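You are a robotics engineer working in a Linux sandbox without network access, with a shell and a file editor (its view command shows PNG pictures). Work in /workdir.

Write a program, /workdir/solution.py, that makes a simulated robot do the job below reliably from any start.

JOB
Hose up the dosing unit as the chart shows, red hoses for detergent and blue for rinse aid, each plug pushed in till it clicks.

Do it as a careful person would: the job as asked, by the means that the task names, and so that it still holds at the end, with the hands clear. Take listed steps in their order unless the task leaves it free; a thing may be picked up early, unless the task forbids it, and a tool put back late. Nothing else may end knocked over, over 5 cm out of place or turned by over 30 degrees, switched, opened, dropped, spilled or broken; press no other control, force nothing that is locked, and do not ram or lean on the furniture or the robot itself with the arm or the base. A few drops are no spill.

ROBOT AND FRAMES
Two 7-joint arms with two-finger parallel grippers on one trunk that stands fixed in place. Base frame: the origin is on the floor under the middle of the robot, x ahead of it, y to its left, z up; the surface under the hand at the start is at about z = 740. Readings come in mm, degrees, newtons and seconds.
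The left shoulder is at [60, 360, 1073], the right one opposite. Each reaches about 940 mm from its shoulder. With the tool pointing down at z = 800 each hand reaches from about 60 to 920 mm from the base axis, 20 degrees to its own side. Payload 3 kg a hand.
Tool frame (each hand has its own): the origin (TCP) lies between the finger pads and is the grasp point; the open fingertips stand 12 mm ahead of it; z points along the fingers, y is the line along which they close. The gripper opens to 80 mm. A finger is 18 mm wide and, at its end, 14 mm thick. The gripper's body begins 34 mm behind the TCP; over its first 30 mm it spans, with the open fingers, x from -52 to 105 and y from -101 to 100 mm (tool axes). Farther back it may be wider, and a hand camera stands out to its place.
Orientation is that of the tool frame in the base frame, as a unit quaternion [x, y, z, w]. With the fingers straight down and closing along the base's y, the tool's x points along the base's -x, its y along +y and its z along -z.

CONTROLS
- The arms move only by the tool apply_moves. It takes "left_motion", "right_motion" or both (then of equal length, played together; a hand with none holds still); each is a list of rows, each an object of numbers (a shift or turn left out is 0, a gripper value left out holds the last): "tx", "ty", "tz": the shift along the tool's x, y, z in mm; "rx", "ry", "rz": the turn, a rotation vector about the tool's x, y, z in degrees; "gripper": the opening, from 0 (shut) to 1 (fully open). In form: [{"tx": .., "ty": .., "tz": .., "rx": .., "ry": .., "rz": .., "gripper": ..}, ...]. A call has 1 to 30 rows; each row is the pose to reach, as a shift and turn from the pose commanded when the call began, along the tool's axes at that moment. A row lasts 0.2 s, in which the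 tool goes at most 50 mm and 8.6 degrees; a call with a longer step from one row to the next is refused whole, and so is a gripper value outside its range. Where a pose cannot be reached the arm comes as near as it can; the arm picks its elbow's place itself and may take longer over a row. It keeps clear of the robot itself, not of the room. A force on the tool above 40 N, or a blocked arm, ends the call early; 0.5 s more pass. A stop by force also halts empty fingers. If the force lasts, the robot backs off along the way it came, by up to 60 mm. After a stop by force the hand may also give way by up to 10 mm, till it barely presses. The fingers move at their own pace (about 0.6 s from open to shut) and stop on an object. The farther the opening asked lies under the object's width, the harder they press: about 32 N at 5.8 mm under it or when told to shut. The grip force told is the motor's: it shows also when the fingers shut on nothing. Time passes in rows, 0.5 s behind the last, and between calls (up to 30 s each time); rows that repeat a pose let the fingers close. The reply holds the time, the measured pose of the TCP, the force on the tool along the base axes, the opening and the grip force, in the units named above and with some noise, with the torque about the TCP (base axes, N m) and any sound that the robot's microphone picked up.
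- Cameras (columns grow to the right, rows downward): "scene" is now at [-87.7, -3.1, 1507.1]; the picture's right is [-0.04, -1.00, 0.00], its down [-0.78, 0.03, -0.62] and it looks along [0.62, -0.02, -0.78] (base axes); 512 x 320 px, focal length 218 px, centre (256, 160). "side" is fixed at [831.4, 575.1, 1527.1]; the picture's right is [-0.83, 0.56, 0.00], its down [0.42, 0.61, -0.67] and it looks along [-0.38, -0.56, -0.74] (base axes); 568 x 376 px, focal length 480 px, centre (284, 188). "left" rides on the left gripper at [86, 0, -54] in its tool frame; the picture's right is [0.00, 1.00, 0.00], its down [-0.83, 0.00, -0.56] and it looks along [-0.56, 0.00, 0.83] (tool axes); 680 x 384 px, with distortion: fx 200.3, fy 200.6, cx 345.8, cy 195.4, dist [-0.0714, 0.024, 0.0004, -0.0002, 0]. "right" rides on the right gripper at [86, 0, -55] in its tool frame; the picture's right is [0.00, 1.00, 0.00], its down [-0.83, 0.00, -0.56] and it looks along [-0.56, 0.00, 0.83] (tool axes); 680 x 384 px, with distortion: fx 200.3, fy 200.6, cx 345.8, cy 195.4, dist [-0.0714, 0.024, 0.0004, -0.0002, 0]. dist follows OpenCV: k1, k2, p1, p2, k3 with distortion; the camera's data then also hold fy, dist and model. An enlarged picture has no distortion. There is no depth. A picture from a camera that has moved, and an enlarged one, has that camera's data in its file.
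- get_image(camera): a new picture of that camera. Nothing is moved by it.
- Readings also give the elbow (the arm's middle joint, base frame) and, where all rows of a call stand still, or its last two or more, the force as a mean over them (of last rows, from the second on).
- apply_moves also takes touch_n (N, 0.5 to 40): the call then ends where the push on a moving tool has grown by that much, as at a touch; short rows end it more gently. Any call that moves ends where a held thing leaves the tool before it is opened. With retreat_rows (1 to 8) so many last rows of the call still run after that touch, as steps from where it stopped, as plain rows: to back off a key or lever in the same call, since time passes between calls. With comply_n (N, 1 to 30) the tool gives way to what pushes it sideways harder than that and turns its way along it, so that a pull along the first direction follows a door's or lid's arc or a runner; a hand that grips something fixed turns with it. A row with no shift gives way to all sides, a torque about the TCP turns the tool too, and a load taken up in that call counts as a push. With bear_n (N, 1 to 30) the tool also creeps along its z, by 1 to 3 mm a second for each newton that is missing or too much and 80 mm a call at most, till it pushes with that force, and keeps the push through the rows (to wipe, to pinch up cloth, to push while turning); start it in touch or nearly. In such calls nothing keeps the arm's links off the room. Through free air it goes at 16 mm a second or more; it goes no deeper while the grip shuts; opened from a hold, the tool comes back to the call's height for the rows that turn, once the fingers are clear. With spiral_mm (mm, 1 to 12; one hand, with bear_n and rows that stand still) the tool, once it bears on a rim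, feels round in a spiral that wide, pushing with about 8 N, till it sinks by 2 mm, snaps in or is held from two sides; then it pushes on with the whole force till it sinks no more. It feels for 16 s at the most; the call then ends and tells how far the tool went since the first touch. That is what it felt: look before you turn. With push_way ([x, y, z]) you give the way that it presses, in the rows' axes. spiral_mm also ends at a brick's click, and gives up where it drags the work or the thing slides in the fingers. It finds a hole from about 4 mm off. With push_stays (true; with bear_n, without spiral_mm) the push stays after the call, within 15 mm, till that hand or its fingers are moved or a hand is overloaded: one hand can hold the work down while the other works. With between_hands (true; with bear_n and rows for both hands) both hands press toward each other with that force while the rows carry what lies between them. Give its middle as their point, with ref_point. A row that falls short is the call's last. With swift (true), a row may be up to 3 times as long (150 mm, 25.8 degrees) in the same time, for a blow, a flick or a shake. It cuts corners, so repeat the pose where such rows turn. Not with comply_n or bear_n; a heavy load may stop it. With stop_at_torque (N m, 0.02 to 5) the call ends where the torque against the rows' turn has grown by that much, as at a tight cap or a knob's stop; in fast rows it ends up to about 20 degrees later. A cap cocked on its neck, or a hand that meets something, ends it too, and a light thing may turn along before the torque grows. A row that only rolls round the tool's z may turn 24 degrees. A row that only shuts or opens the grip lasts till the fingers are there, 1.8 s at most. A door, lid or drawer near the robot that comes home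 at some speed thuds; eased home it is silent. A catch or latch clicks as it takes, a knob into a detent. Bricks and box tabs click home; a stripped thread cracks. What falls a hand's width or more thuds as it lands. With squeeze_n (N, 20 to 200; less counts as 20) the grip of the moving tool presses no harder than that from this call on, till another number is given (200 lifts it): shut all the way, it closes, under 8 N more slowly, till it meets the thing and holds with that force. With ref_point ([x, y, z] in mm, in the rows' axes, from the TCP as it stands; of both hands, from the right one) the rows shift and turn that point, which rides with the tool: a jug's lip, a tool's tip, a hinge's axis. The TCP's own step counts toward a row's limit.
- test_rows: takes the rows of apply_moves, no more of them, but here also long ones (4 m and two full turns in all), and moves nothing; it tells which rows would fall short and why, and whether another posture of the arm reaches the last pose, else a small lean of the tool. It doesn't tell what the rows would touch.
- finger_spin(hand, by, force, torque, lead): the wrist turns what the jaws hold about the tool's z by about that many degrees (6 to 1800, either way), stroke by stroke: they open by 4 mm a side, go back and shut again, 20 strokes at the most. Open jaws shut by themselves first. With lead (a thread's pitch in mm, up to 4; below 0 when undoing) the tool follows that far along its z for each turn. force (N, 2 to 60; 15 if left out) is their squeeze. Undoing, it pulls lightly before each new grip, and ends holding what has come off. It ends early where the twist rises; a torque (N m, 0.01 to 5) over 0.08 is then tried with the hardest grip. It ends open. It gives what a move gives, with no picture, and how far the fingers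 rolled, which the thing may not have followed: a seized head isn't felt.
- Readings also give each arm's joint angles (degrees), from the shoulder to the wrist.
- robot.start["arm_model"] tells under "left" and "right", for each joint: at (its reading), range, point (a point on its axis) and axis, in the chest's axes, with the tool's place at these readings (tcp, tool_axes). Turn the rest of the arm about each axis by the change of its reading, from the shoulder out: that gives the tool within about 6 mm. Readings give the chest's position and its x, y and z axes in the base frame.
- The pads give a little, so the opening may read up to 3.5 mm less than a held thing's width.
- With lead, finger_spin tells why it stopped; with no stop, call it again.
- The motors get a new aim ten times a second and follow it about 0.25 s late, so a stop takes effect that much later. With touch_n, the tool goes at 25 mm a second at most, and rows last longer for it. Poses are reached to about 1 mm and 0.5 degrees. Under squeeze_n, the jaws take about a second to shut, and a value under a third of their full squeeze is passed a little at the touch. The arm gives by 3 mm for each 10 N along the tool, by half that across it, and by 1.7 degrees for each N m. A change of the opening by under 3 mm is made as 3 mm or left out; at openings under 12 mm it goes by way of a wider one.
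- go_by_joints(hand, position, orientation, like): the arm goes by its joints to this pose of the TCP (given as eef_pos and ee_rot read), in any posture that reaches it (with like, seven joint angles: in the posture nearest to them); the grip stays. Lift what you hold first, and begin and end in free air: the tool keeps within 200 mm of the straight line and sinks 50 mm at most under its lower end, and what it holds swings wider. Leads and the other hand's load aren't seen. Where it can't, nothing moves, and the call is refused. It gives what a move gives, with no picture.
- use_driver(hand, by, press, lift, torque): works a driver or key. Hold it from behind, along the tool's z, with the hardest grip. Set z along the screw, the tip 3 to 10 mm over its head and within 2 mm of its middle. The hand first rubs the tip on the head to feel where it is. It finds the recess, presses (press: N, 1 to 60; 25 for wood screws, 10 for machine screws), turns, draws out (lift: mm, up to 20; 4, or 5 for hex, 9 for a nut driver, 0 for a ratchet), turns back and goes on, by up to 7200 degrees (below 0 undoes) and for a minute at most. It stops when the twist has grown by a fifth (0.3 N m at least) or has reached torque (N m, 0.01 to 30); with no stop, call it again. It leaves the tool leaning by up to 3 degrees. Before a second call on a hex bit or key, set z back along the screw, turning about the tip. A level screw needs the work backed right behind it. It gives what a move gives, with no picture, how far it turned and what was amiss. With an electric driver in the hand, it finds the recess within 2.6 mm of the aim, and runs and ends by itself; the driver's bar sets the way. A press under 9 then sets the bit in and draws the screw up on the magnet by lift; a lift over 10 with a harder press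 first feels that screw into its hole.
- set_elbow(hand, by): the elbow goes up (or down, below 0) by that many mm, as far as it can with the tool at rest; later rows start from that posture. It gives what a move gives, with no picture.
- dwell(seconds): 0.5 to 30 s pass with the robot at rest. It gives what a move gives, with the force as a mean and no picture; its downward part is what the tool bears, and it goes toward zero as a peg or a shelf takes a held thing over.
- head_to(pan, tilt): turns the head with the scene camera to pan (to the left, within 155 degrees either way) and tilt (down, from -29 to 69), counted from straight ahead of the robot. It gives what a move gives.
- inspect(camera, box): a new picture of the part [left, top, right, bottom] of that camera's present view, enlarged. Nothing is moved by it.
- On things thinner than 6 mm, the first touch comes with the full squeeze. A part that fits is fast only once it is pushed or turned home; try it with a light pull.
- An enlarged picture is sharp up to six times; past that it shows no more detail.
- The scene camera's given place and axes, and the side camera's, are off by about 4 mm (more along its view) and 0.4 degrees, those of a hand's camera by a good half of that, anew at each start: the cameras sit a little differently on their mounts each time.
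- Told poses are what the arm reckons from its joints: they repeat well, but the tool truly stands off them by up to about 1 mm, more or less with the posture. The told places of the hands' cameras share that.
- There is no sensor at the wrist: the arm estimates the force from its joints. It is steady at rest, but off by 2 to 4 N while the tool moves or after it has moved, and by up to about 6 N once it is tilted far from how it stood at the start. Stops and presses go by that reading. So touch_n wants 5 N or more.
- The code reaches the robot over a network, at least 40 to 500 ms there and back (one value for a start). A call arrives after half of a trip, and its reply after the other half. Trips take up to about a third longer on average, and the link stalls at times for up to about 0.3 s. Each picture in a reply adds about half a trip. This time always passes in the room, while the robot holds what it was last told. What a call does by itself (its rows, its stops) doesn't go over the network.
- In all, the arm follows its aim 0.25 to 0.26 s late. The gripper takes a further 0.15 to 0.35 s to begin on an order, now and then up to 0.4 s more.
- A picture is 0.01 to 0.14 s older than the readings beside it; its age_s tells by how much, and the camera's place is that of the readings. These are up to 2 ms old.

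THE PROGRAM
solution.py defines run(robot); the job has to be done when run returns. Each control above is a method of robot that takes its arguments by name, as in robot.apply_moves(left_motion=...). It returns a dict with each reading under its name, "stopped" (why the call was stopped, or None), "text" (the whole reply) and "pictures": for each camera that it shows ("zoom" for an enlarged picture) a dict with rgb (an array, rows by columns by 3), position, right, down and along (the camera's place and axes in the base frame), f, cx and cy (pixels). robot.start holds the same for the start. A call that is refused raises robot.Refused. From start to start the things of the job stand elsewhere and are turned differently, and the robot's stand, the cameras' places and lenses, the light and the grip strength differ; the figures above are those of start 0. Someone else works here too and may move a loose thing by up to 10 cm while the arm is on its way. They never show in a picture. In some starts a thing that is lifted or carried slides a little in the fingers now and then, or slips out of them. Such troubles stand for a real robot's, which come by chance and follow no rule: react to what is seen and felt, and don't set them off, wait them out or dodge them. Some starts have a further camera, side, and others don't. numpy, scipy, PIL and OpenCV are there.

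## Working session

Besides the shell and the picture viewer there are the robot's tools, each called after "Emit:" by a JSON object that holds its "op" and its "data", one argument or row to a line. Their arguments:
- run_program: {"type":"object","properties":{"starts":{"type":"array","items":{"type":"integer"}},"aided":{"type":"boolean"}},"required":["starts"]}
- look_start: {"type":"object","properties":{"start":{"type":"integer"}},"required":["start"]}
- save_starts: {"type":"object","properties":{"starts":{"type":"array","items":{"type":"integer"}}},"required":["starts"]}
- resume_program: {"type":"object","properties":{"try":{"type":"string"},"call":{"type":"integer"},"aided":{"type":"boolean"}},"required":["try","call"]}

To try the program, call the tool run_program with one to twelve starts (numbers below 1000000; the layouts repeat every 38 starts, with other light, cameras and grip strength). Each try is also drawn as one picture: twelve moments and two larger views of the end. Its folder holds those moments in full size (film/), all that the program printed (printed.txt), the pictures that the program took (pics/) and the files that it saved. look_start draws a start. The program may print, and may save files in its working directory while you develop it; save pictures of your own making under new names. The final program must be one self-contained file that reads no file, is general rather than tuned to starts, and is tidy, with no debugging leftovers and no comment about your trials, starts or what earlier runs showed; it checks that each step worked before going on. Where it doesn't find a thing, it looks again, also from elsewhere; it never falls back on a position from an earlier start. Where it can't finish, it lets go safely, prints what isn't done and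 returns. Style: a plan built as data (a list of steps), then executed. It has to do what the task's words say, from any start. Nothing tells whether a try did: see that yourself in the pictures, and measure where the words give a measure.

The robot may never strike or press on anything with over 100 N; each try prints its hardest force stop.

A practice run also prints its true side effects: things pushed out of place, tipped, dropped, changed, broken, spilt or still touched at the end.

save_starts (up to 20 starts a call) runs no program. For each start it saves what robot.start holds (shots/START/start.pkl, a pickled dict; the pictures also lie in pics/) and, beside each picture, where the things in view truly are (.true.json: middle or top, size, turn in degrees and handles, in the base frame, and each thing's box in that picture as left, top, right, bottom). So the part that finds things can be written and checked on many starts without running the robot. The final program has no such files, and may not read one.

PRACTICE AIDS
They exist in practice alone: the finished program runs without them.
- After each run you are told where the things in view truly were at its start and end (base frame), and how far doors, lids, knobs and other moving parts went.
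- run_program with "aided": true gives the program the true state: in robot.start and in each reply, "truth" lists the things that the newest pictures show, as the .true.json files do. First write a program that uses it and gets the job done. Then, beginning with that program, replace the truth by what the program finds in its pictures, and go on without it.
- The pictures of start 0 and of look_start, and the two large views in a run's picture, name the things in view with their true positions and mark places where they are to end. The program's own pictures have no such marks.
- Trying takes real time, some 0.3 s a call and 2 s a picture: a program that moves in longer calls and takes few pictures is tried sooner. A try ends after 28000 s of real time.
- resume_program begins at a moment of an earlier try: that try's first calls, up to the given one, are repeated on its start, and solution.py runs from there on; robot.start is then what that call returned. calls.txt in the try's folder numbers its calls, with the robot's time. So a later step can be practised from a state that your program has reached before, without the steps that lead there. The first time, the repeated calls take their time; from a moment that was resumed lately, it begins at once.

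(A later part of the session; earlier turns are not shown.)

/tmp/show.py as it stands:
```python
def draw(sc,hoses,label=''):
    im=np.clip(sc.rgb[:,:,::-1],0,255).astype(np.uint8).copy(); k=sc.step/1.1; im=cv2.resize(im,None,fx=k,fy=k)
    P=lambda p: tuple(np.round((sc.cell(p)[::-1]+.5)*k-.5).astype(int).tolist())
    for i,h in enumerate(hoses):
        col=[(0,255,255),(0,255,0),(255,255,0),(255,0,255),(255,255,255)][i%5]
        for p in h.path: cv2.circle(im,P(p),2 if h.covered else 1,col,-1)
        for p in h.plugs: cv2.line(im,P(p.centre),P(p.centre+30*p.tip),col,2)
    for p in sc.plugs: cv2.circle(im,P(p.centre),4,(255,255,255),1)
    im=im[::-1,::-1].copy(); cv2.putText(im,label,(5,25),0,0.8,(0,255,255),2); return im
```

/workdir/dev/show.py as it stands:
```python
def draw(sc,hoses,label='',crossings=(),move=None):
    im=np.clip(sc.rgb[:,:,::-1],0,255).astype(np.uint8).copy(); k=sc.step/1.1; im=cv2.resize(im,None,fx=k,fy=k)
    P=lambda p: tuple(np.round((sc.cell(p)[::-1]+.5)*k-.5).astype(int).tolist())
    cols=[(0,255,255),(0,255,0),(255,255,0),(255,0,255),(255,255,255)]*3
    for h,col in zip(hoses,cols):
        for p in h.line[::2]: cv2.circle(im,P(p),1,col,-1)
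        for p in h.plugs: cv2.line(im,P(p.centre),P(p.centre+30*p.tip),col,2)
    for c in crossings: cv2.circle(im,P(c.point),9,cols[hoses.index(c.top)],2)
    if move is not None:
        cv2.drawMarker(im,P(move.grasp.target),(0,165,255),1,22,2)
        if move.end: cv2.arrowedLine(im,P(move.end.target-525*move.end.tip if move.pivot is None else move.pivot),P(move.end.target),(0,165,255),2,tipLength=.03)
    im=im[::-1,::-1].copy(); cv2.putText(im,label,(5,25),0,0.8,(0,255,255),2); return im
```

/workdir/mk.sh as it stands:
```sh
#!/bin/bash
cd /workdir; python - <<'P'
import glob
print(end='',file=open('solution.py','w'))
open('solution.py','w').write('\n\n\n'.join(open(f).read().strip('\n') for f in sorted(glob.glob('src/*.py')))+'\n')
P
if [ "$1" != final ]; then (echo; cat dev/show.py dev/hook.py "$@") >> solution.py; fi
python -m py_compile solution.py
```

Emit:
{"op": "run_program", "data": {
  "starts": [1056,1064,1039,1075,1048,1059,1094,1102,1038,1040,1041,1042]
}}

```text
start 1056: the program ran to its end; ended at 852 s after 529 calls; force stops 0; side effects: none; picture: runs/050_start1056/film.png
truly, at the start (base frame, mm): red hose middle [281.0, 117.0, 744.0]; red hose plug middle [278.0, 381.0, 748.0], turned -61.0 degrees; red hose plug middle [285.0, -146.0, 748.0], turned -78.0 degrees; blue hose middle [455.0, -114.0, 745.0]; blue hose plug middle [481.0, 139.0, 749.0], turned 72.0 degrees; blue hose plug middle [449.0, -370.0, 748.0], turned -130.0 degrees; red hose middle [453.0, 57.0, 748.0]; red hose plug middle [483.0, 314.0, 748.0], turned 44.0 degrees; red hose plug middle [365.0, -169.0, 748.0], turned 33.0 degrees; blue hose middle [461.0, 109.0, 745.0]; blue hose plug middle [467.0, 370.0, 748.0], turned -92.0 degrees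; blue hose plug middle [422.0, -145.0, 750.0], turned 68.0 degrees; blanking plug middle [558.0, -235.0, 798.0], turned 90.0 degrees; hose chart middle [740.0, 109.0, 903.0], turned -93.0 degrees; stacking post middle [378.0, 480.0, 785.0], turned 90.0 degrees
truly, at the end (base frame, mm): red hose middle [566.0, 143.0, 984.0]; red hose plug middle [550.0, 245.0, 875.0], turned 145.0 degrees; red hose plug middle [548.0, 110.0, 838.0], turned -10.0 degrees; blue hose middle [547.0, 144.0, 962.0]; blue hose plug middle [550.0, 325.0, 875.0], turned 51.0 degrees; blue hose plug middle [548.0, -14.0, 838.0], turned -10.0 degrees; red hose middle [592.0, -123.0, 914.0]; red hose plug middle [548.0, 54.0, 838.0], turned 95.0 degrees; red hose plug middle [558.0, -283.0, 798.0], turned 35.0 degrees; blue hose middle [631.0, -133.0, 905.0]; blue hose plug middle [548.0, -70.0, 838.0], turned 95.0 degrees; blue hose plug middle [558.0, -187.0, 798.0], turned 25.0 degrees; blanking plug middle [558.0, -235.0, 798.0], turned 90.0 degrees; hose chart middle [740.0, 109.0, 903.0], turned -93.0 degrees; stacking post middle [378.0, 480.0, 785.0], turned 90.0 degrees
All four hoses have clicked in and are seen in their sockets.

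start 1064: the program ran to its end; ended at 1124 s after 650 calls; force stops 0; side effects: none; picture: runs/050_start1064/film.png
truly, at the start (base frame, mm): red hose middle [409.0, 113.0, 744.0]; red hose plug middle [397.0, 377.0, 748.0], turned -74.0 degrees; red hose plug middle [423.0, -151.0, 748.0], turned -95.0 degrees; blue hose middle [440.0, -25.0, 744.0]; blue hose plug middle [451.0, 239.0, 748.0], turned 14.0 degrees; blue hose plug middle [419.0, -287.0, 748.0], turned 49.0 degrees; red hose middle [524.0, -100.0, 746.0]; red hose plug middle [538.0, 161.0, 749.0], turned 83.0 degrees; red hose plug middle [516.0, -362.0, 748.0], turned -9.0 degrees; blue hose middle [519.0, 47.0, 746.0]; blue hose plug middle [554.0, 307.0, 748.0], turned 157.0 degrees; blue hose plug middle [481.0, -213.0, 748.0], turned 30.0 degrees; blanking plug middle [658.0, -235.0, 798.0], turned 90.0 degrees; stacking post middle [478.0, 480.0, 785.0], turned 90.0 degrees; stacking post middle [478.0, 538.0, 785.0], turned 90.0 degrees; hose chart middle [846.0, 19.0, 903.0], turned -105.0 degrees
truly, at the end (base frame, mm): red hose middle [670.0, 143.0, 984.0]; red hose plug middle [650.0, 245.0, 875.0], turned 145.0 degrees; red hose plug middle [648.0, 110.0, 838.0], turned -10.0 degrees; blue hose middle [693.0, -158.0, 940.0]; blue hose plug middle [648.0, -70.0, 838.0], turned -175.0 degrees; blue hose plug middle [658.0, -187.0, 798.0], turned 25.0 degrees; red hose middle [662.0, -129.0, 927.0]; red hose plug middle [648.0, 54.0, 838.0], turned -175.0 degrees; red hose plug middle [658.0, -283.0, 798.0], turned 36.0 degrees; blue hose middle [658.0, 140.0, 965.0]; blue hose plug middle [650.0, 325.0, 875.0], turned 142.0 degrees; blue hose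 plug middle [648.0, -14.0, 838.0], turned -9.0 degrees; blanking plug middle [658.0, -235.0, 798.0], turned 90.0 degrees; hose chart middle [846.0, 19.0, 903.0], turned -105.0 degrees; stacking post middle [478.0, 480.0, 785.0], turned 90.0 degrees
All four hoses have clicked in and are seen in their sockets.

start 1039: the program ran to its end; ended at 750 s after 452 calls; force stops 0; side effects: none; picture: runs/050_start1039/film.png
truly, at the start (base frame, mm): red hose middle [284.0, -47.0, 744.0]; red hose plug middle [291.0, 217.0, 748.0], turned -63.0 degrees; red hose plug middle [278.0, -310.0, 748.0], turned -80.0 degrees; blue hose middle [449.0, -138.0, 744.0]; blue hose plug middle [476.0, 125.0, 748.0], turned 36.0 degrees; blue hose plug middle [405.0, -398.0, 748.0], turned 41.0 degrees; red hose middle [407.0, 9.0, 748.0]; red hose plug middle [433.0, 271.0, 748.0], turned -112.0 degrees; red hose plug middle [372.0, -252.0, 748.0], turned 26.0 degrees; blue hose middle [394.0, 137.0, 744.0]; blue hose plug middle [374.0, 400.0, 748.0], turned -76.0 degrees; blue hose plug middle [420.0, -126.0, 748.0], turned -87.0 degrees; blanking plug middle [558.0, -235.0, 798.0], turned 90.0 degrees; hose chart middle [740.0, 100.0, 903.0], turned -94.0 degrees; stacking post middle [378.0, 480.0, 785.0], turned 90.0 degrees
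truly, at the end (base frame, mm): red hose middle [580.0, 143.0, 980.0]; red hose plug middle [550.0, 245.0, 875.0], turned 145.0 degrees; red hose plug middle [548.0, 110.0, 838.0], turned -10.0 degrees; blue hose middle [567.0, 139.0, 962.0]; blue hose plug middle [550.0, 325.0, 875.0], turned 141.0 degrees; blue hose plug middle [548.0, -14.0, 838.0], turned -10.0 degrees; red hose middle [587.0, -126.0, 920.0]; red hose plug middle [548.0, 54.0, 838.0], turned -175.0 degrees; red hose plug middle [558.0, -283.0, 798.0], turned 35.0 degrees; blue hose middle [613.0, -154.0, 927.0]; blue hose plug middle [548.0, -70.0, 838.0], turned -175.0 degrees; blue hose plug middle [558.0, -187.0, 798.0], turned 25.0 degrees; blanking plug middle [558.0, -235.0, 798.0], turned 90.0 degrees; hose chart middle [740.0, 100.0, 903.0], turned -94.0 degrees; stacking post middle [378.0, 480.0, 785.0], turned 90.0 degrees
Trying anew: a plug has shifted in the fingers.
All four hoses have clicked in and are seen in their sockets.

start 1075: the program ran to its end; ended at 732 s after 468 calls; force stops 0; side effects: none; picture: runs/050_start1075/film.png
truly, at the start (base frame, mm): red hose middle [343.0, 63.0, 744.0]; red hose plug middle [341.0, 326.0, 748.0], turned -89.0 degrees; red hose plug middle [364.0, -200.0, 748.0], turned -79.0 degrees; blue hose middle [317.0, -96.0, 745.0]; blue hose plug middle [318.0, 169.0, 751.0], turned -175.0 degrees; blue hose plug middle [302.0, -360.0, 748.0], turned -40.0 degrees; red hose middle [435.0, -71.0, 744.0]; red hose plug middle [452.0, 190.0, 748.0], turned -39.0 degrees; red hose plug middle [422.0, -333.0, 748.0], turned -84.0 degrees; blue hose middle [483.0, 61.0, 744.0]; blue hose plug middle [475.0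, 326.0, 748.0], turned -82.0 degrees; blue hose plug middle [488.0, -204.0, 748.0], turned -84.0 degrees; blanking plug middle [558.0, -285.0, 798.0], turned 90.0 degrees; hose chart middle [726.0, -123.0, 903.0], turned -104.0 degrees; cross divider middle [585.0, 517.0, 771.0], turned -90.0 degrees; cross divider middle [535.0, 517.0, 771.0], turned -90.0 degrees
truly, at the end (base frame, mm): red hose middle [579.0, 93.0, 981.0]; red hose plug middle [550.0, 195.0, 875.0], turned 145.0 degrees; red hose plug middle [548.0, 60.0, 838.0], turned -10.0 degrees; blue hose middle [619.0, -202.0, 923.0]; blue hose plug middle [548.0, -120.0, 838.0], turned -175.0 degrees; blue hose plug middle [558.0, -237.0, 798.0], turned 26.0 degrees; red hose middle [590.0, -176.0, 918.0]; red hose plug middle [547.0, 4.0, 838.0], turned -175.0 degrees; red hose plug middle [558.0, -333.0, 798.0], turned 35.0 degrees; blue hose middle [557.0, 95.0, 961.0]; blue hose plug middle [550.0, 275.0, 875.0], turned 52.0 degrees; blue hose plug middle [549.0, -64.0, 838.0], turned -10.0 degrees; blanking plug middle [559.0, -285.0, 798.0], turned 90.0 degrees; hose chart middle [726.0, -123.0, 903.0], turned -104.0 degrees; stacking post middle [378.0, 430.0, 785.0], turned 90.0 degrees
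Trying anew: a plug has shifted in the fingers.
All four hoses have clicked in and are seen in their sockets.

start 1048: the program ran to its end; ended at 672 s after 348 calls; force stops 1, the hardest at 40 N; side effects: none; picture: runs/050_start1048/film.png
truly, at the start (base frame, mm): red hose middle [323.0, 110.0, 744.0]; red hose plug middle [310.0, 373.0, 748.0], turned -59.0 degrees; red hose plug middle [335.0, -153.0, 748.0], turned -76.0 degrees; blue hose middle [477.0, 81.0, 744.0]; blue hose plug middle [471.0, 345.0, 748.0], turned -80.0 degrees; blue hose plug middle [490.0, -183.0, 748.0], turned -80.0 degrees; red hose middle [437.0, -44.0, 744.0]; red hose plug middle [438.0, 220.0, 748.0], turned -63.0 degrees; red hose plug middle [436.0, -307.0, 748.0], turned -78.0 degrees; blue hose middle [386.0, 11.0, 744.0]; blue hose plug middle [398.0, 274.0, 748.0], turned -64.0 degrees; blue hose plug middle [374.0, -252.0, 748.0], turned -82.0 degrees; blanking plug middle [558.0, -235.0, 798.0], turned 90.0 degrees; hose chart middle [729.0, 80.0, 903.0], turned -85.0 degrees
truly, at the end (base frame, mm): red hose middle [573.0, 142.0, 982.0]; red hose plug middle [550.0, 245.0, 875.0], turned 145.0 degrees; red hose plug middle [548.0, 110.0, 838.0], turned -10.0 degrees; blue hose middle [560.0, 137.0, 963.0]; blue hose plug middle [550.0, 325.0, 875.0], turned 142.0 degrees; blue hose plug middle [549.0, -14.0, 838.0], turned -10.0 degrees; red hose middle [593.0, -123.0, 914.0]; red hose plug middle [548.0, 54.0, 838.0], turned 95.0 degrees; red hose plug middle [558.0, -283.0, 798.0], turned 35.0 degrees; blue hose middle [623.0, -149.0, 919.0]; blue hose plug middle [548.0, -70.0, 838.0], turned -175.0 degrees; blue hose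 plug middle [558.0, -187.0, 798.0], turned 25.0 degrees; blanking plug middle [558.0, -235.0, 798.0], turned 90.0 degrees; hose chart middle [729.0, 80.0, 903.0], turned -85.0 degrees; stacking post middle [378.0, 480.0, 785.0], turned 90.0 degrees
All four hoses have clicked in and are seen in their sockets.

start 1059: the program ran to its end; ended at 793 s after 493 calls; force stops 0; side effects: none; picture: runs/050_start1059/film.png
truly, at the start (base frame, mm): red hose middle [298.0, 42.0, 746.0]; red hose plug middle [302.0, 306.0, 748.0], turned -90.0 degrees; red hose plug middle [294.0, -222.0, 749.0], turned 84.0 degrees; blue hose middle [305.0, -54.0, 746.0]; blue hose plug middle [326.0, 207.0, 748.0], turned 59.0 degrees; blue hose plug middle [308.0, -318.0, 748.0], turned -17.0 degrees; red hose middle [431.0, -24.0, 744.0]; red hose plug middle [458.0, 235.0, 749.0], turned 80.0 degrees; red hose plug middle [421.0, -286.0, 748.0], turned 65.0 degrees; blue hose middle [450.0, 148.0, 745.0]; blue hose plug middle [450.0, 408.0, 748.0], turned 46.0 degrees; blue hose plug middle [420.0, -108.0, 749.0], turned 77.0 degrees; hose chart middle [754.0, 134.0, 903.0], turned -104.0 degrees; blanking plug middle [558.0, -235.0, 798.0], turned 90.0 degrees; stacking post middle [378.0, 480.0, 785.0], turned 90.0 degrees; stacking post middle [378.0, 538.0, 785.0], turned 90.0 degrees
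truly, at the end (base frame, mm): red hose middle [567.0, 143.0, 984.0]; red hose plug middle [550.0, 245.0, 875.0], turned 145.0 degrees; red hose plug middle [548.0, 110.0, 838.0], turned -10.0 degrees; blue hose middle [619.0, -150.0, 923.0]; blue hose plug middle [548.0, -70.0, 838.0], turned -175.0 degrees; blue hose plug middle [558.0, -187.0, 798.0], turned 26.0 degrees; red hose middle [591.0, -124.0, 916.0]; red hose plug middle [548.0, 54.0, 838.0], turned 95.0 degrees; red hose plug middle [558.0, -283.0, 798.0], turned 35.0 degrees; blue hose middle [545.0, 144.0, 962.0]; blue hose plug middle [550.0, 325.0, 875.0], turned 51.0 degrees; blue hose plug middle [548.0, -14.0, 838.0], turned -9.0 degrees; blanking plug middle [559.0, -235.0, 798.0], turned 90.0 degrees; hose chart middle [754.0, 134.0, 903.0], turned -104.0 degrees; stacking post middle [378.0, 480.0, 785.0], turned 90.0 degrees
Trying anew: a finger came down on something.
All four hoses have clicked in and are seen in their sockets.

start 1094: the program ran to its end; ended at 1336 s after 720 calls; force stops 1, the hardest at 40 N; side effects: none; picture: runs/050_start1094/film.png
truly, at the start (base frame, mm): red hose middle [281.0, 117.0, 744.0]; red hose plug middle [278.0, 381.0, 748.0], turned -61.0 degrees; red hose plug middle [285.0, -146.0, 748.0], turned -78.0 degrees; blue hose middle [455.0, -114.0, 745.0]; blue hose plug middle [481.0, 138.0, 749.0], turned 72.0 degrees; blue hose plug middle [449.0, -371.0, 748.0], turned -130.0 degrees; red hose middle [453.0, 57.0, 748.0]; red hose plug middle [484.0, 314.0, 748.0], turned 44.0 degrees; red hose plug middle [365.0, -169.0, 748.0], turned 33.0 degrees; blue hose middle [461.0, 108.0, 745.0]; blue hose plug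 middle [467.0, 370.0, 748.0], turned -92.0 degrees; blue hose plug middle [422.0, -145.0, 750.0], turned 68.0 degrees; blanking plug middle [558.0, -235.0, 798.0], turned 90.0 degrees; hose chart middle [741.0, 109.0, 903.0], turned -93.0 degrees; stacking post middle [378.0, 480.0, 785.0], turned 90.0 degrees; stacking post middle [378.0, 538.0, 785.0], turned 90.0 degrees
truly, at the end (base frame, mm): red hose middle [586.0, 143.0, 977.0]; red hose plug middle [550.0, 245.0, 875.0], turned 144.0 degrees; red hose plug middle [548.0, 110.0, 838.0], turned -10.0 degrees; blue hose middle [571.0, 139.0, 960.0]; blue hose plug middle [550.0, 325.0, 875.0], turned 141.0 degrees; blue hose plug middle [548.0, -14.0, 838.0], turned -10.0 degrees; red hose middle [591.0, -124.0, 918.0]; red hose plug middle [548.0, 54.0, 838.0], turned -175.0 degrees; red hose plug middle [558.0, -283.0, 798.0], turned 35.0 degrees; blue hose middle [629.0, -137.0, 914.0]; blue hose plug middle [548.0, -70.0, 838.0], turned -174.0 degrees; blue hose plug middle [558.0, -187.0, 798.0], turned 25.0 degrees; blanking plug middle [558.0, -235.0, 798.0], turned 90.0 degrees; hose chart middle [741.0, 109.0, 903.0], turned -93.0 degrees; stacking post middle [378.0, 480.0, 785.0], turned 90.0 degrees
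All four hoses have clicked in and are seen in their sockets.

start 1102: the program ran to its end; ended at 906 s after 537 calls; force stops 0; side effects: none; picture: runs/050_start1102/film.png
truly, at the start (base frame, mm): red hose middle [409.0, 113.0, 744.0]; red hose plug middle [397.0, 377.0, 748.0], turned -74.0 degrees; red hose plug middle [423.0, -151.0, 748.0], turned -95.0 degrees; blue hose middle [440.0, -25.0, 744.0]; blue hose plug middle [451.0, 239.0, 748.0], turned 14.0 degrees; blue hose plug middle [419.0, -287.0, 748.0], turned 49.0 degrees; red hose middle [525.0, -100.0, 746.0]; red hose plug middle [538.0, 162.0, 749.0], turned 83.0 degrees; red hose plug middle [516.0, -361.0, 748.0], turned -9.0 degrees; blue hose middle [519.0, 47.0, 746.0]; blue hose plug middle [554.0, 307.0, 748.0], turned 157.0 degrees; blue hose plug middle [481.0, -212.0, 748.0], turned 30.0 degrees; blanking plug middle [658.0, -235.0, 798.0], turned 90.0 degrees; hose chart middle [846.0, 19.0, 903.0], turned -105.0 degrees; stacking post middle [478.0, 480.0, 785.0], turned 90.0 degrees; stacking post middle [478.0, 538.0, 785.0], turned 90.0 degrees
truly, at the end (base frame, mm): red hose middle [663.0, 143.0, 985.0]; red hose plug middle [650.0, 245.0, 875.0], turned 145.0 degrees; red hose plug middle [648.0, 110.0, 838.0], turned -10.0 degrees; blue hose middle [696.0, -157.0, 939.0]; blue hose plug middle [648.0, -70.0, 838.0], turned -176.0 degrees; blue hose plug middle [658.0, -187.0, 798.0], turned 25.0 degrees; red hose middle [670.0, -128.0, 926.0]; red hose plug middle [648.0, 54.0, 838.0], turned -176.0 degrees; red hose plug middle [658.0, -283.0, 798.0], turned 35.0 degrees; blue hose middle [654.0, 140.0, 965.0]; blue hose plug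 middle [650.0, 325.0, 875.0], turned 141.0 degrees; blue hose plug middle [648.0, -14.0, 838.0], turned -10.0 degrees; blanking plug middle [658.0, -235.0, 798.0], turned 90.0 degrees; hose chart middle [846.0, 19.0, 903.0], turned -105.0 degrees; stacking post middle [478.0, 480.0, 785.0], turned 90.0 degrees
All four hoses have clicked in and are seen in their sockets.

start 1038: the program ran to its end; ended at 560 s after 309 calls; force stops 0; side effects: none; picture: runs/050_start1038/film.png
truly, at the start (base frame, mm): red hose middle [303.0, 20.0, 744.0]; red hose plug middle [317.0, 284.0, 748.0], turned -65.0 degrees; red hose plug middle [290.0, -243.0, 748.0], turned -80.0 degrees; blue hose middle [339.0, -66.0, 744.0]; blue hose plug middle [337.0, 199.0, 748.0], turned -3.0 degrees; blue hose plug middle [358.0, -328.0, 748.0], turned 25.0 degrees; red hose middle [464.0, 17.0, 744.0]; red hose plug middle [441.0, 280.0, 748.0], turned -57.0 degrees; red hose plug middle [487.0, -246.0, 748.0], turned -74.0 degrees; blue hose middle [385.0, 16.0, 744.0]; blue hose plug middle [398.0, 280.0, 748.0], turned -82.0 degrees; blue hose plug middle [383.0, -248.0, 748.0], turned -86.0 degrees; blanking plug middle [558.0, -235.0, 798.0], turned 90.0 degrees; hose chart middle [730.0, -31.0, 903.0], turned -100.0 degrees; stacking post middle [378.0, 480.0, 785.0], turned 90.0 degrees; cross divider middle [585.0, 567.0, 771.0], turned -90.0 degrees
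truly, at the end (base frame, mm): red hose middle [575.0, 143.0, 982.0]; red hose plug middle [550.0, 245.0, 875.0], turned 145.0 degrees; red hose plug middle [548.0, 110.0, 838.0], turned -9.0 degrees; blue hose middle [605.0, -155.0, 934.0]; blue hose plug middle [548.0, -70.0, 838.0], turned -175.0 degrees; blue hose plug middle [558.0, -187.0, 798.0], turned 25.0 degrees; red hose middle [579.0, -122.0, 920.0]; red hose plug middle [548.0, 54.0, 838.0], turned 95.0 degrees; red hose plug middle [558.0, -283.0, 798.0], turned 35.0 degrees; blue hose middle [555.0, 140.0, 965.0]; blue hose plug middle [550.0, 325.0, 875.0], turned 142.0 degrees; blue hose plug middle [548.0, -14.0, 838.0], turned -10.0 degrees; blanking plug middle [558.0, -235.0, 798.0], turned 90.0 degrees; hose chart middle [730.0, -31.0, 903.0], turned -100.0 degrees; stacking post middle [378.0, 480.0, 785.0], turned 90.0 degrees
All four hoses have clicked in and are seen in their sockets.

start 1040: the program ran to its end; ended at 1452 s after 791 calls; force stops 0; side effects: none; picture: runs/050_start1040/film.png
truly, at the start (base frame, mm): red hose middle [318.0, 98.0, 744.0]; red hose plug middle [320.0, 362.0, 748.0], turned -62.0 degrees; red hose plug middle [315.0, -165.0, 748.0], turned -80.0 degrees; blue hose middle [359.0, -8.0, 744.0]; blue hose plug middle [361.0, 256.0, 748.0], turned -62.0 degrees; blue hose plug middle [357.0, -272.0, 748.0], turned -79.0 degrees; red hose middle [447.0, -52.0, 744.0]; red hose plug middle [474.0, 211.0, 748.0], turned -68.0 degrees; red hose plug middle [421.0, -314.0, 748.0], turned -85.0 degrees; blue hose middle [417.0, 68.0, 744.0]; blue hose plug middle [409.0, 331.0, 748.0], turned -60.0 degrees; blue hose plug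 middle [424.0, -195.0, 748.0], turned -77.0 degrees; blanking plug middle [558.0, -235.0, 798.0], turned 90.0 degrees; hose chart middle [778.0, 25.0, 903.0], turned -83.0 degrees; stacking post middle [378.0, 480.0, 785.0], turned 90.0 degrees; cross divider middle [585.0, 567.0, 771.0], turned -90.0 degrees
truly, at the end (base frame, mm): red hose middle [621.0, 149.0, 947.0]; red hose plug middle [550.0, 245.0, 875.0], turned 144.0 degrees; red hose plug middle [548.0, 110.0, 838.0], turned -10.0 degrees; blue hose middle [555.0, 140.0, 965.0]; blue hose plug middle [550.0, 325.0, 875.0], turned 141.0 degrees; blue hose plug middle [548.0, -14.0, 838.0], turned -9.0 degrees; red hose middle [565.0, -122.0, 924.0]; red hose plug middle [548.0, 54.0, 838.0], turned 95.0 degrees; red hose plug middle [558.0, -283.0, 798.0], turned 35.0 degrees; blue hose middle [592.0, -138.0, 944.0]; blue hose plug middle [548.0, -70.0, 838.0], turned 95.0 degrees; blue hose plug middle [558.0, -187.0, 798.0], turned 115.0 degrees; blanking plug middle [558.0, -235.0, 798.0], turned 90.0 degrees; stacking post middle [378.0, 480.0, 785.0], turned 90.0 degrees; hose chart middle [778.0, 25.0, 903.0], turned -83.0 degrees
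Trying anew: stopped (left hand): the held thing left the tool.
Trying anew: the hose no longer lies where it was seen.
Trying anew: the hose no longer lies where it was seen.
Trying anew: stopped in row 2 (right hand): the held thing left the tool.
Trying anew: a plug has shifted in the fingers.
Trying anew: a plug has shifted in the fingers.
All four hoses have clicked in and are seen in their sockets.

start 1041: the program ran to its end; ended at 560 s after 320 calls; force stops 0; side effects: none; picture: runs/050_start1041/film.png
truly, at the start (base frame, mm): red hose middle [276.0, 90.0, 744.0]; red hose plug middle [278.0, 354.0, 748.0], turned -62.0 degrees; red hose plug middle [274.0, -173.0, 748.0], turned -79.0 degrees; blue hose middle [308.0, -27.0, 744.0]; blue hose plug middle [333.0, 236.0, 748.0], turned -67.0 degrees; blue hose plug middle [284.0, -289.0, 748.0], turned -84.0 degrees; red hose middle [456.0, 33.0, 744.0]; red hose plug middle [467.0, 297.0, 748.0], turned -64.0 degrees; red hose plug middle [446.0, -230.0, 748.0], turned -81.0 degrees; blue hose middle [352.0, 55.0, 744.0]; blue hose plug middle [383.0, 317.0, 748.0], turned -69.0 degrees; blue hose plug middle [320.0, -206.0, 748.0], turned -86.0 degrees; blanking plug middle [558.0, -235.0, 798.0], turned 90.0 degrees; hose chart middle [792.0, -68.0, 903.0], turned -97.0 degrees; cross divider middle [585.0, 567.0, 771.0], turned -90.0 degrees; cross divider middle [535.0, 567.0, 771.0], turned -90.0 degrees
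truly, at the end (base frame, mm): red hose middle [581.0, 143.0, 979.0]; red hose plug middle [550.0, 245.0, 875.0], turned 145.0 degrees; red hose plug middle [548.0, 110.0, 838.0], turned -10.0 degrees; blue hose middle [603.0, -155.0, 936.0]; blue hose plug middle [548.0, -70.0, 838.0], turned -175.0 degrees; blue hose plug middle [558.0, -187.0, 798.0], turned 25.0 degrees; red hose middle [578.0, -123.0, 924.0]; red hose plug middle [547.0, 54.0, 838.0], turned -175.0 degrees; red hose plug middle [558.0, -283.0, 798.0], turned 35.0 degrees; blue hose middle [566.0, 141.0, 963.0]; blue hose plug middle [550.0, 325.0, 875.0], turned 141.0 degrees; blue hose plug middle [548.0, -14.0, 838.0], turned -10.0 degrees; blanking plug middle [558.0, -235.0, 798.0], turned 90.0 degrees; stacking post middle [378.0, 480.0, 785.0], turned 90.0 degrees; hose chart middle [792.0, -68.0, 903.0], turned -97.0 degrees
All four hoses have clicked in and are seen in their sockets.

start 1042: the program ran to its end; ended at 937 s after 471 calls; force stops 0; side effects: none; picture: runs/050_start1042/film.png
truly, at the start (base frame, mm): red hose middle [278.0, -54.0, 744.0]; red hose plug middle [282.0, 209.0, 748.0], turned -63.0 degrees; red hose plug middle [275.0, -318.0, 748.0], turned -80.0 degrees; blue hose middle [329.0, -55.0, 744.0]; blue hose plug middle [343.0, 208.0, 748.0], turned -65.0 degrees; blue hose plug middle [316.0, -319.0, 748.0], turned -82.0 degrees; red hose middle [466.0, -168.0, 745.0]; red hose plug middle [436.0, 91.0, 751.0], turned 2.0 degrees; red hose plug middle [518.0, -426.0, 748.0], turned -132.0 degrees; blue hose middle [424.0, 69.0, 745.0]; blue hose plug middle [424.0, 332.0, 748.0], turned -99.0 degrees; blue hose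 plug middle [414.0, -192.0, 748.0], turned 53.0 degrees; hose chart middle [774.0, 91.0, 903.0], turned -92.0 degrees; blanking plug middle [558.0, -285.0, 798.0], turned 90.0 degrees; stacking post middle [378.0, 430.0, 785.0], turned 90.0 degrees; cross divider middle [585.0, 517.0, 771.0], turned -90.0 degrees
truly, at the end (base frame, mm): red hose middle [581.0, 92.0, 979.0]; red hose plug middle [550.0, 195.0, 875.0], turned 145.0 degrees; red hose plug middle [548.0, 60.0, 838.0], turned -9.0 degrees; blue hose middle [617.0, -201.0, 925.0]; blue hose plug middle [548.0, -120.0, 838.0], turned -174.0 degrees; blue hose plug middle [558.0, -237.0, 798.0], turned 25.0 degrees; red hose middle [590.0, -175.0, 919.0]; red hose plug middle [548.0, 4.0, 838.0], turned -175.0 degrees; red hose plug middle [558.0, -333.0, 798.0], turned 36.0 degrees; blue hose middle [568.0, 89.0, 962.0]; blue hose plug middle [550.0, 275.0, 875.0], turned 142.0 degrees; blue hose plug middle [549.0, -64.0, 838.0], turned -10.0 degrees; blanking plug middle [558.0, -285.0, 798.0], turned 90.0 degrees; hose chart middle [774.0, 91.0, 903.0], turned -92.0 degrees; stacking post middle [378.0, 430.0, 785.0], turned 90.0 degrees
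All four hoses have clicked in and are seen in their sockets.
```

View /workdir/runs/050_start1040/film.png

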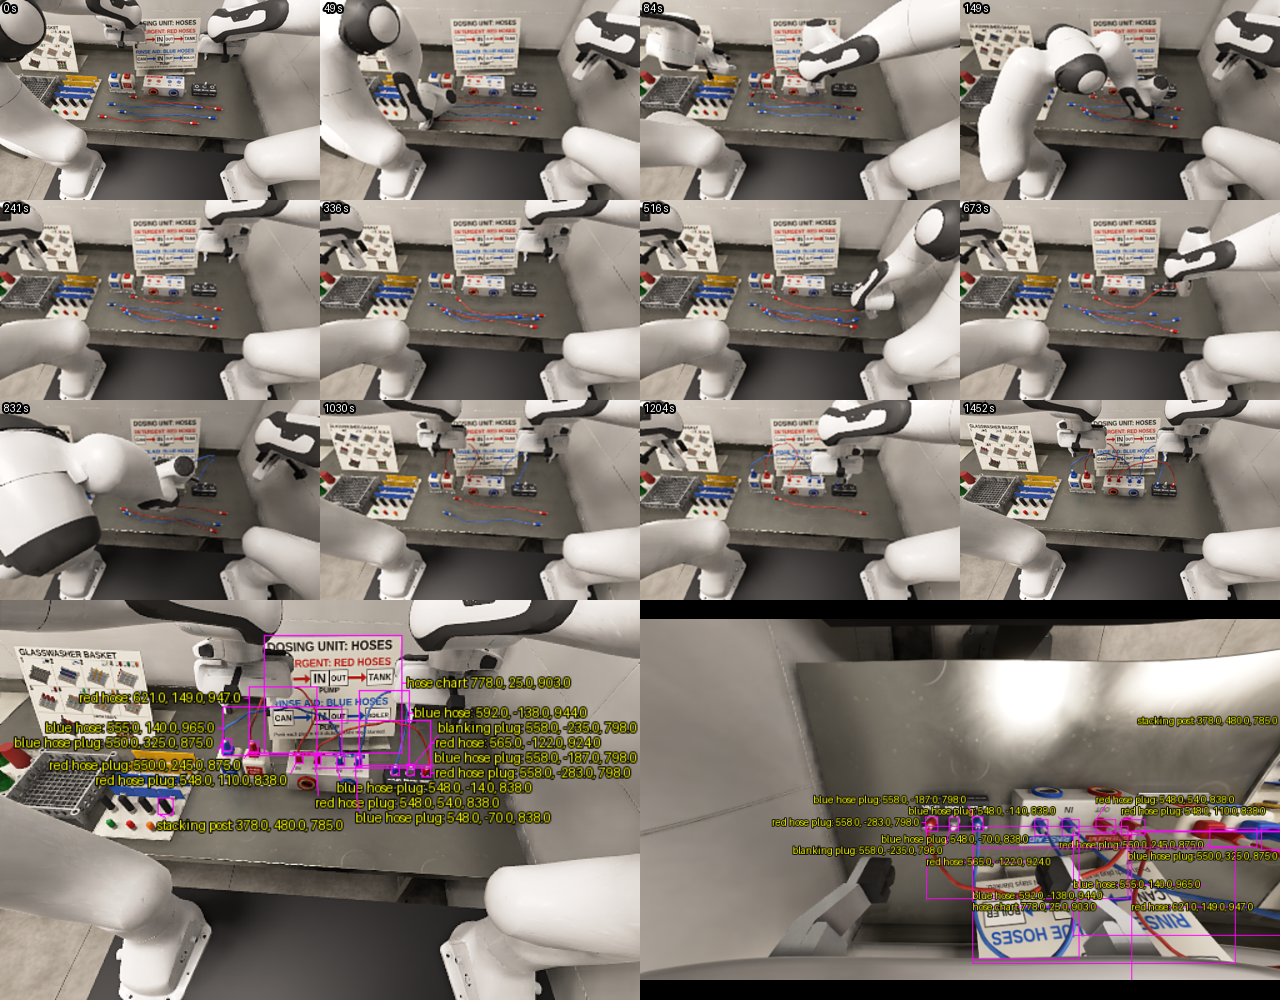

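```bash
cd /workdir && ls runs/050_start1048 runs/050_start1048/film; for s in 1048 1094; do awk 'NF>4' runs/050_start$s/calls.txt | head; cat runs/050_start$s/printed.txt; done; cp solution.py /tmp/s.py; ./mk.sh final; cmp solution.py /tmp/s.py && echo same
```

```text
runs/050_start1048:
calls.txt
film
film.png
pics
printed.txt
solution.py

runs/050_start1048/film:
00_0s.png
01_25s.png
02_65s.png
03_89s.png
04_120s.png
05_154s.png
06_221s.png
07_273s.png
08_340s.png
09_420s.png
10_580s.png
11_672s.png
All four hoses have clicked in and are seen in their sockets.
All four hoses have clicked in and are seen in their sockets.
same
```

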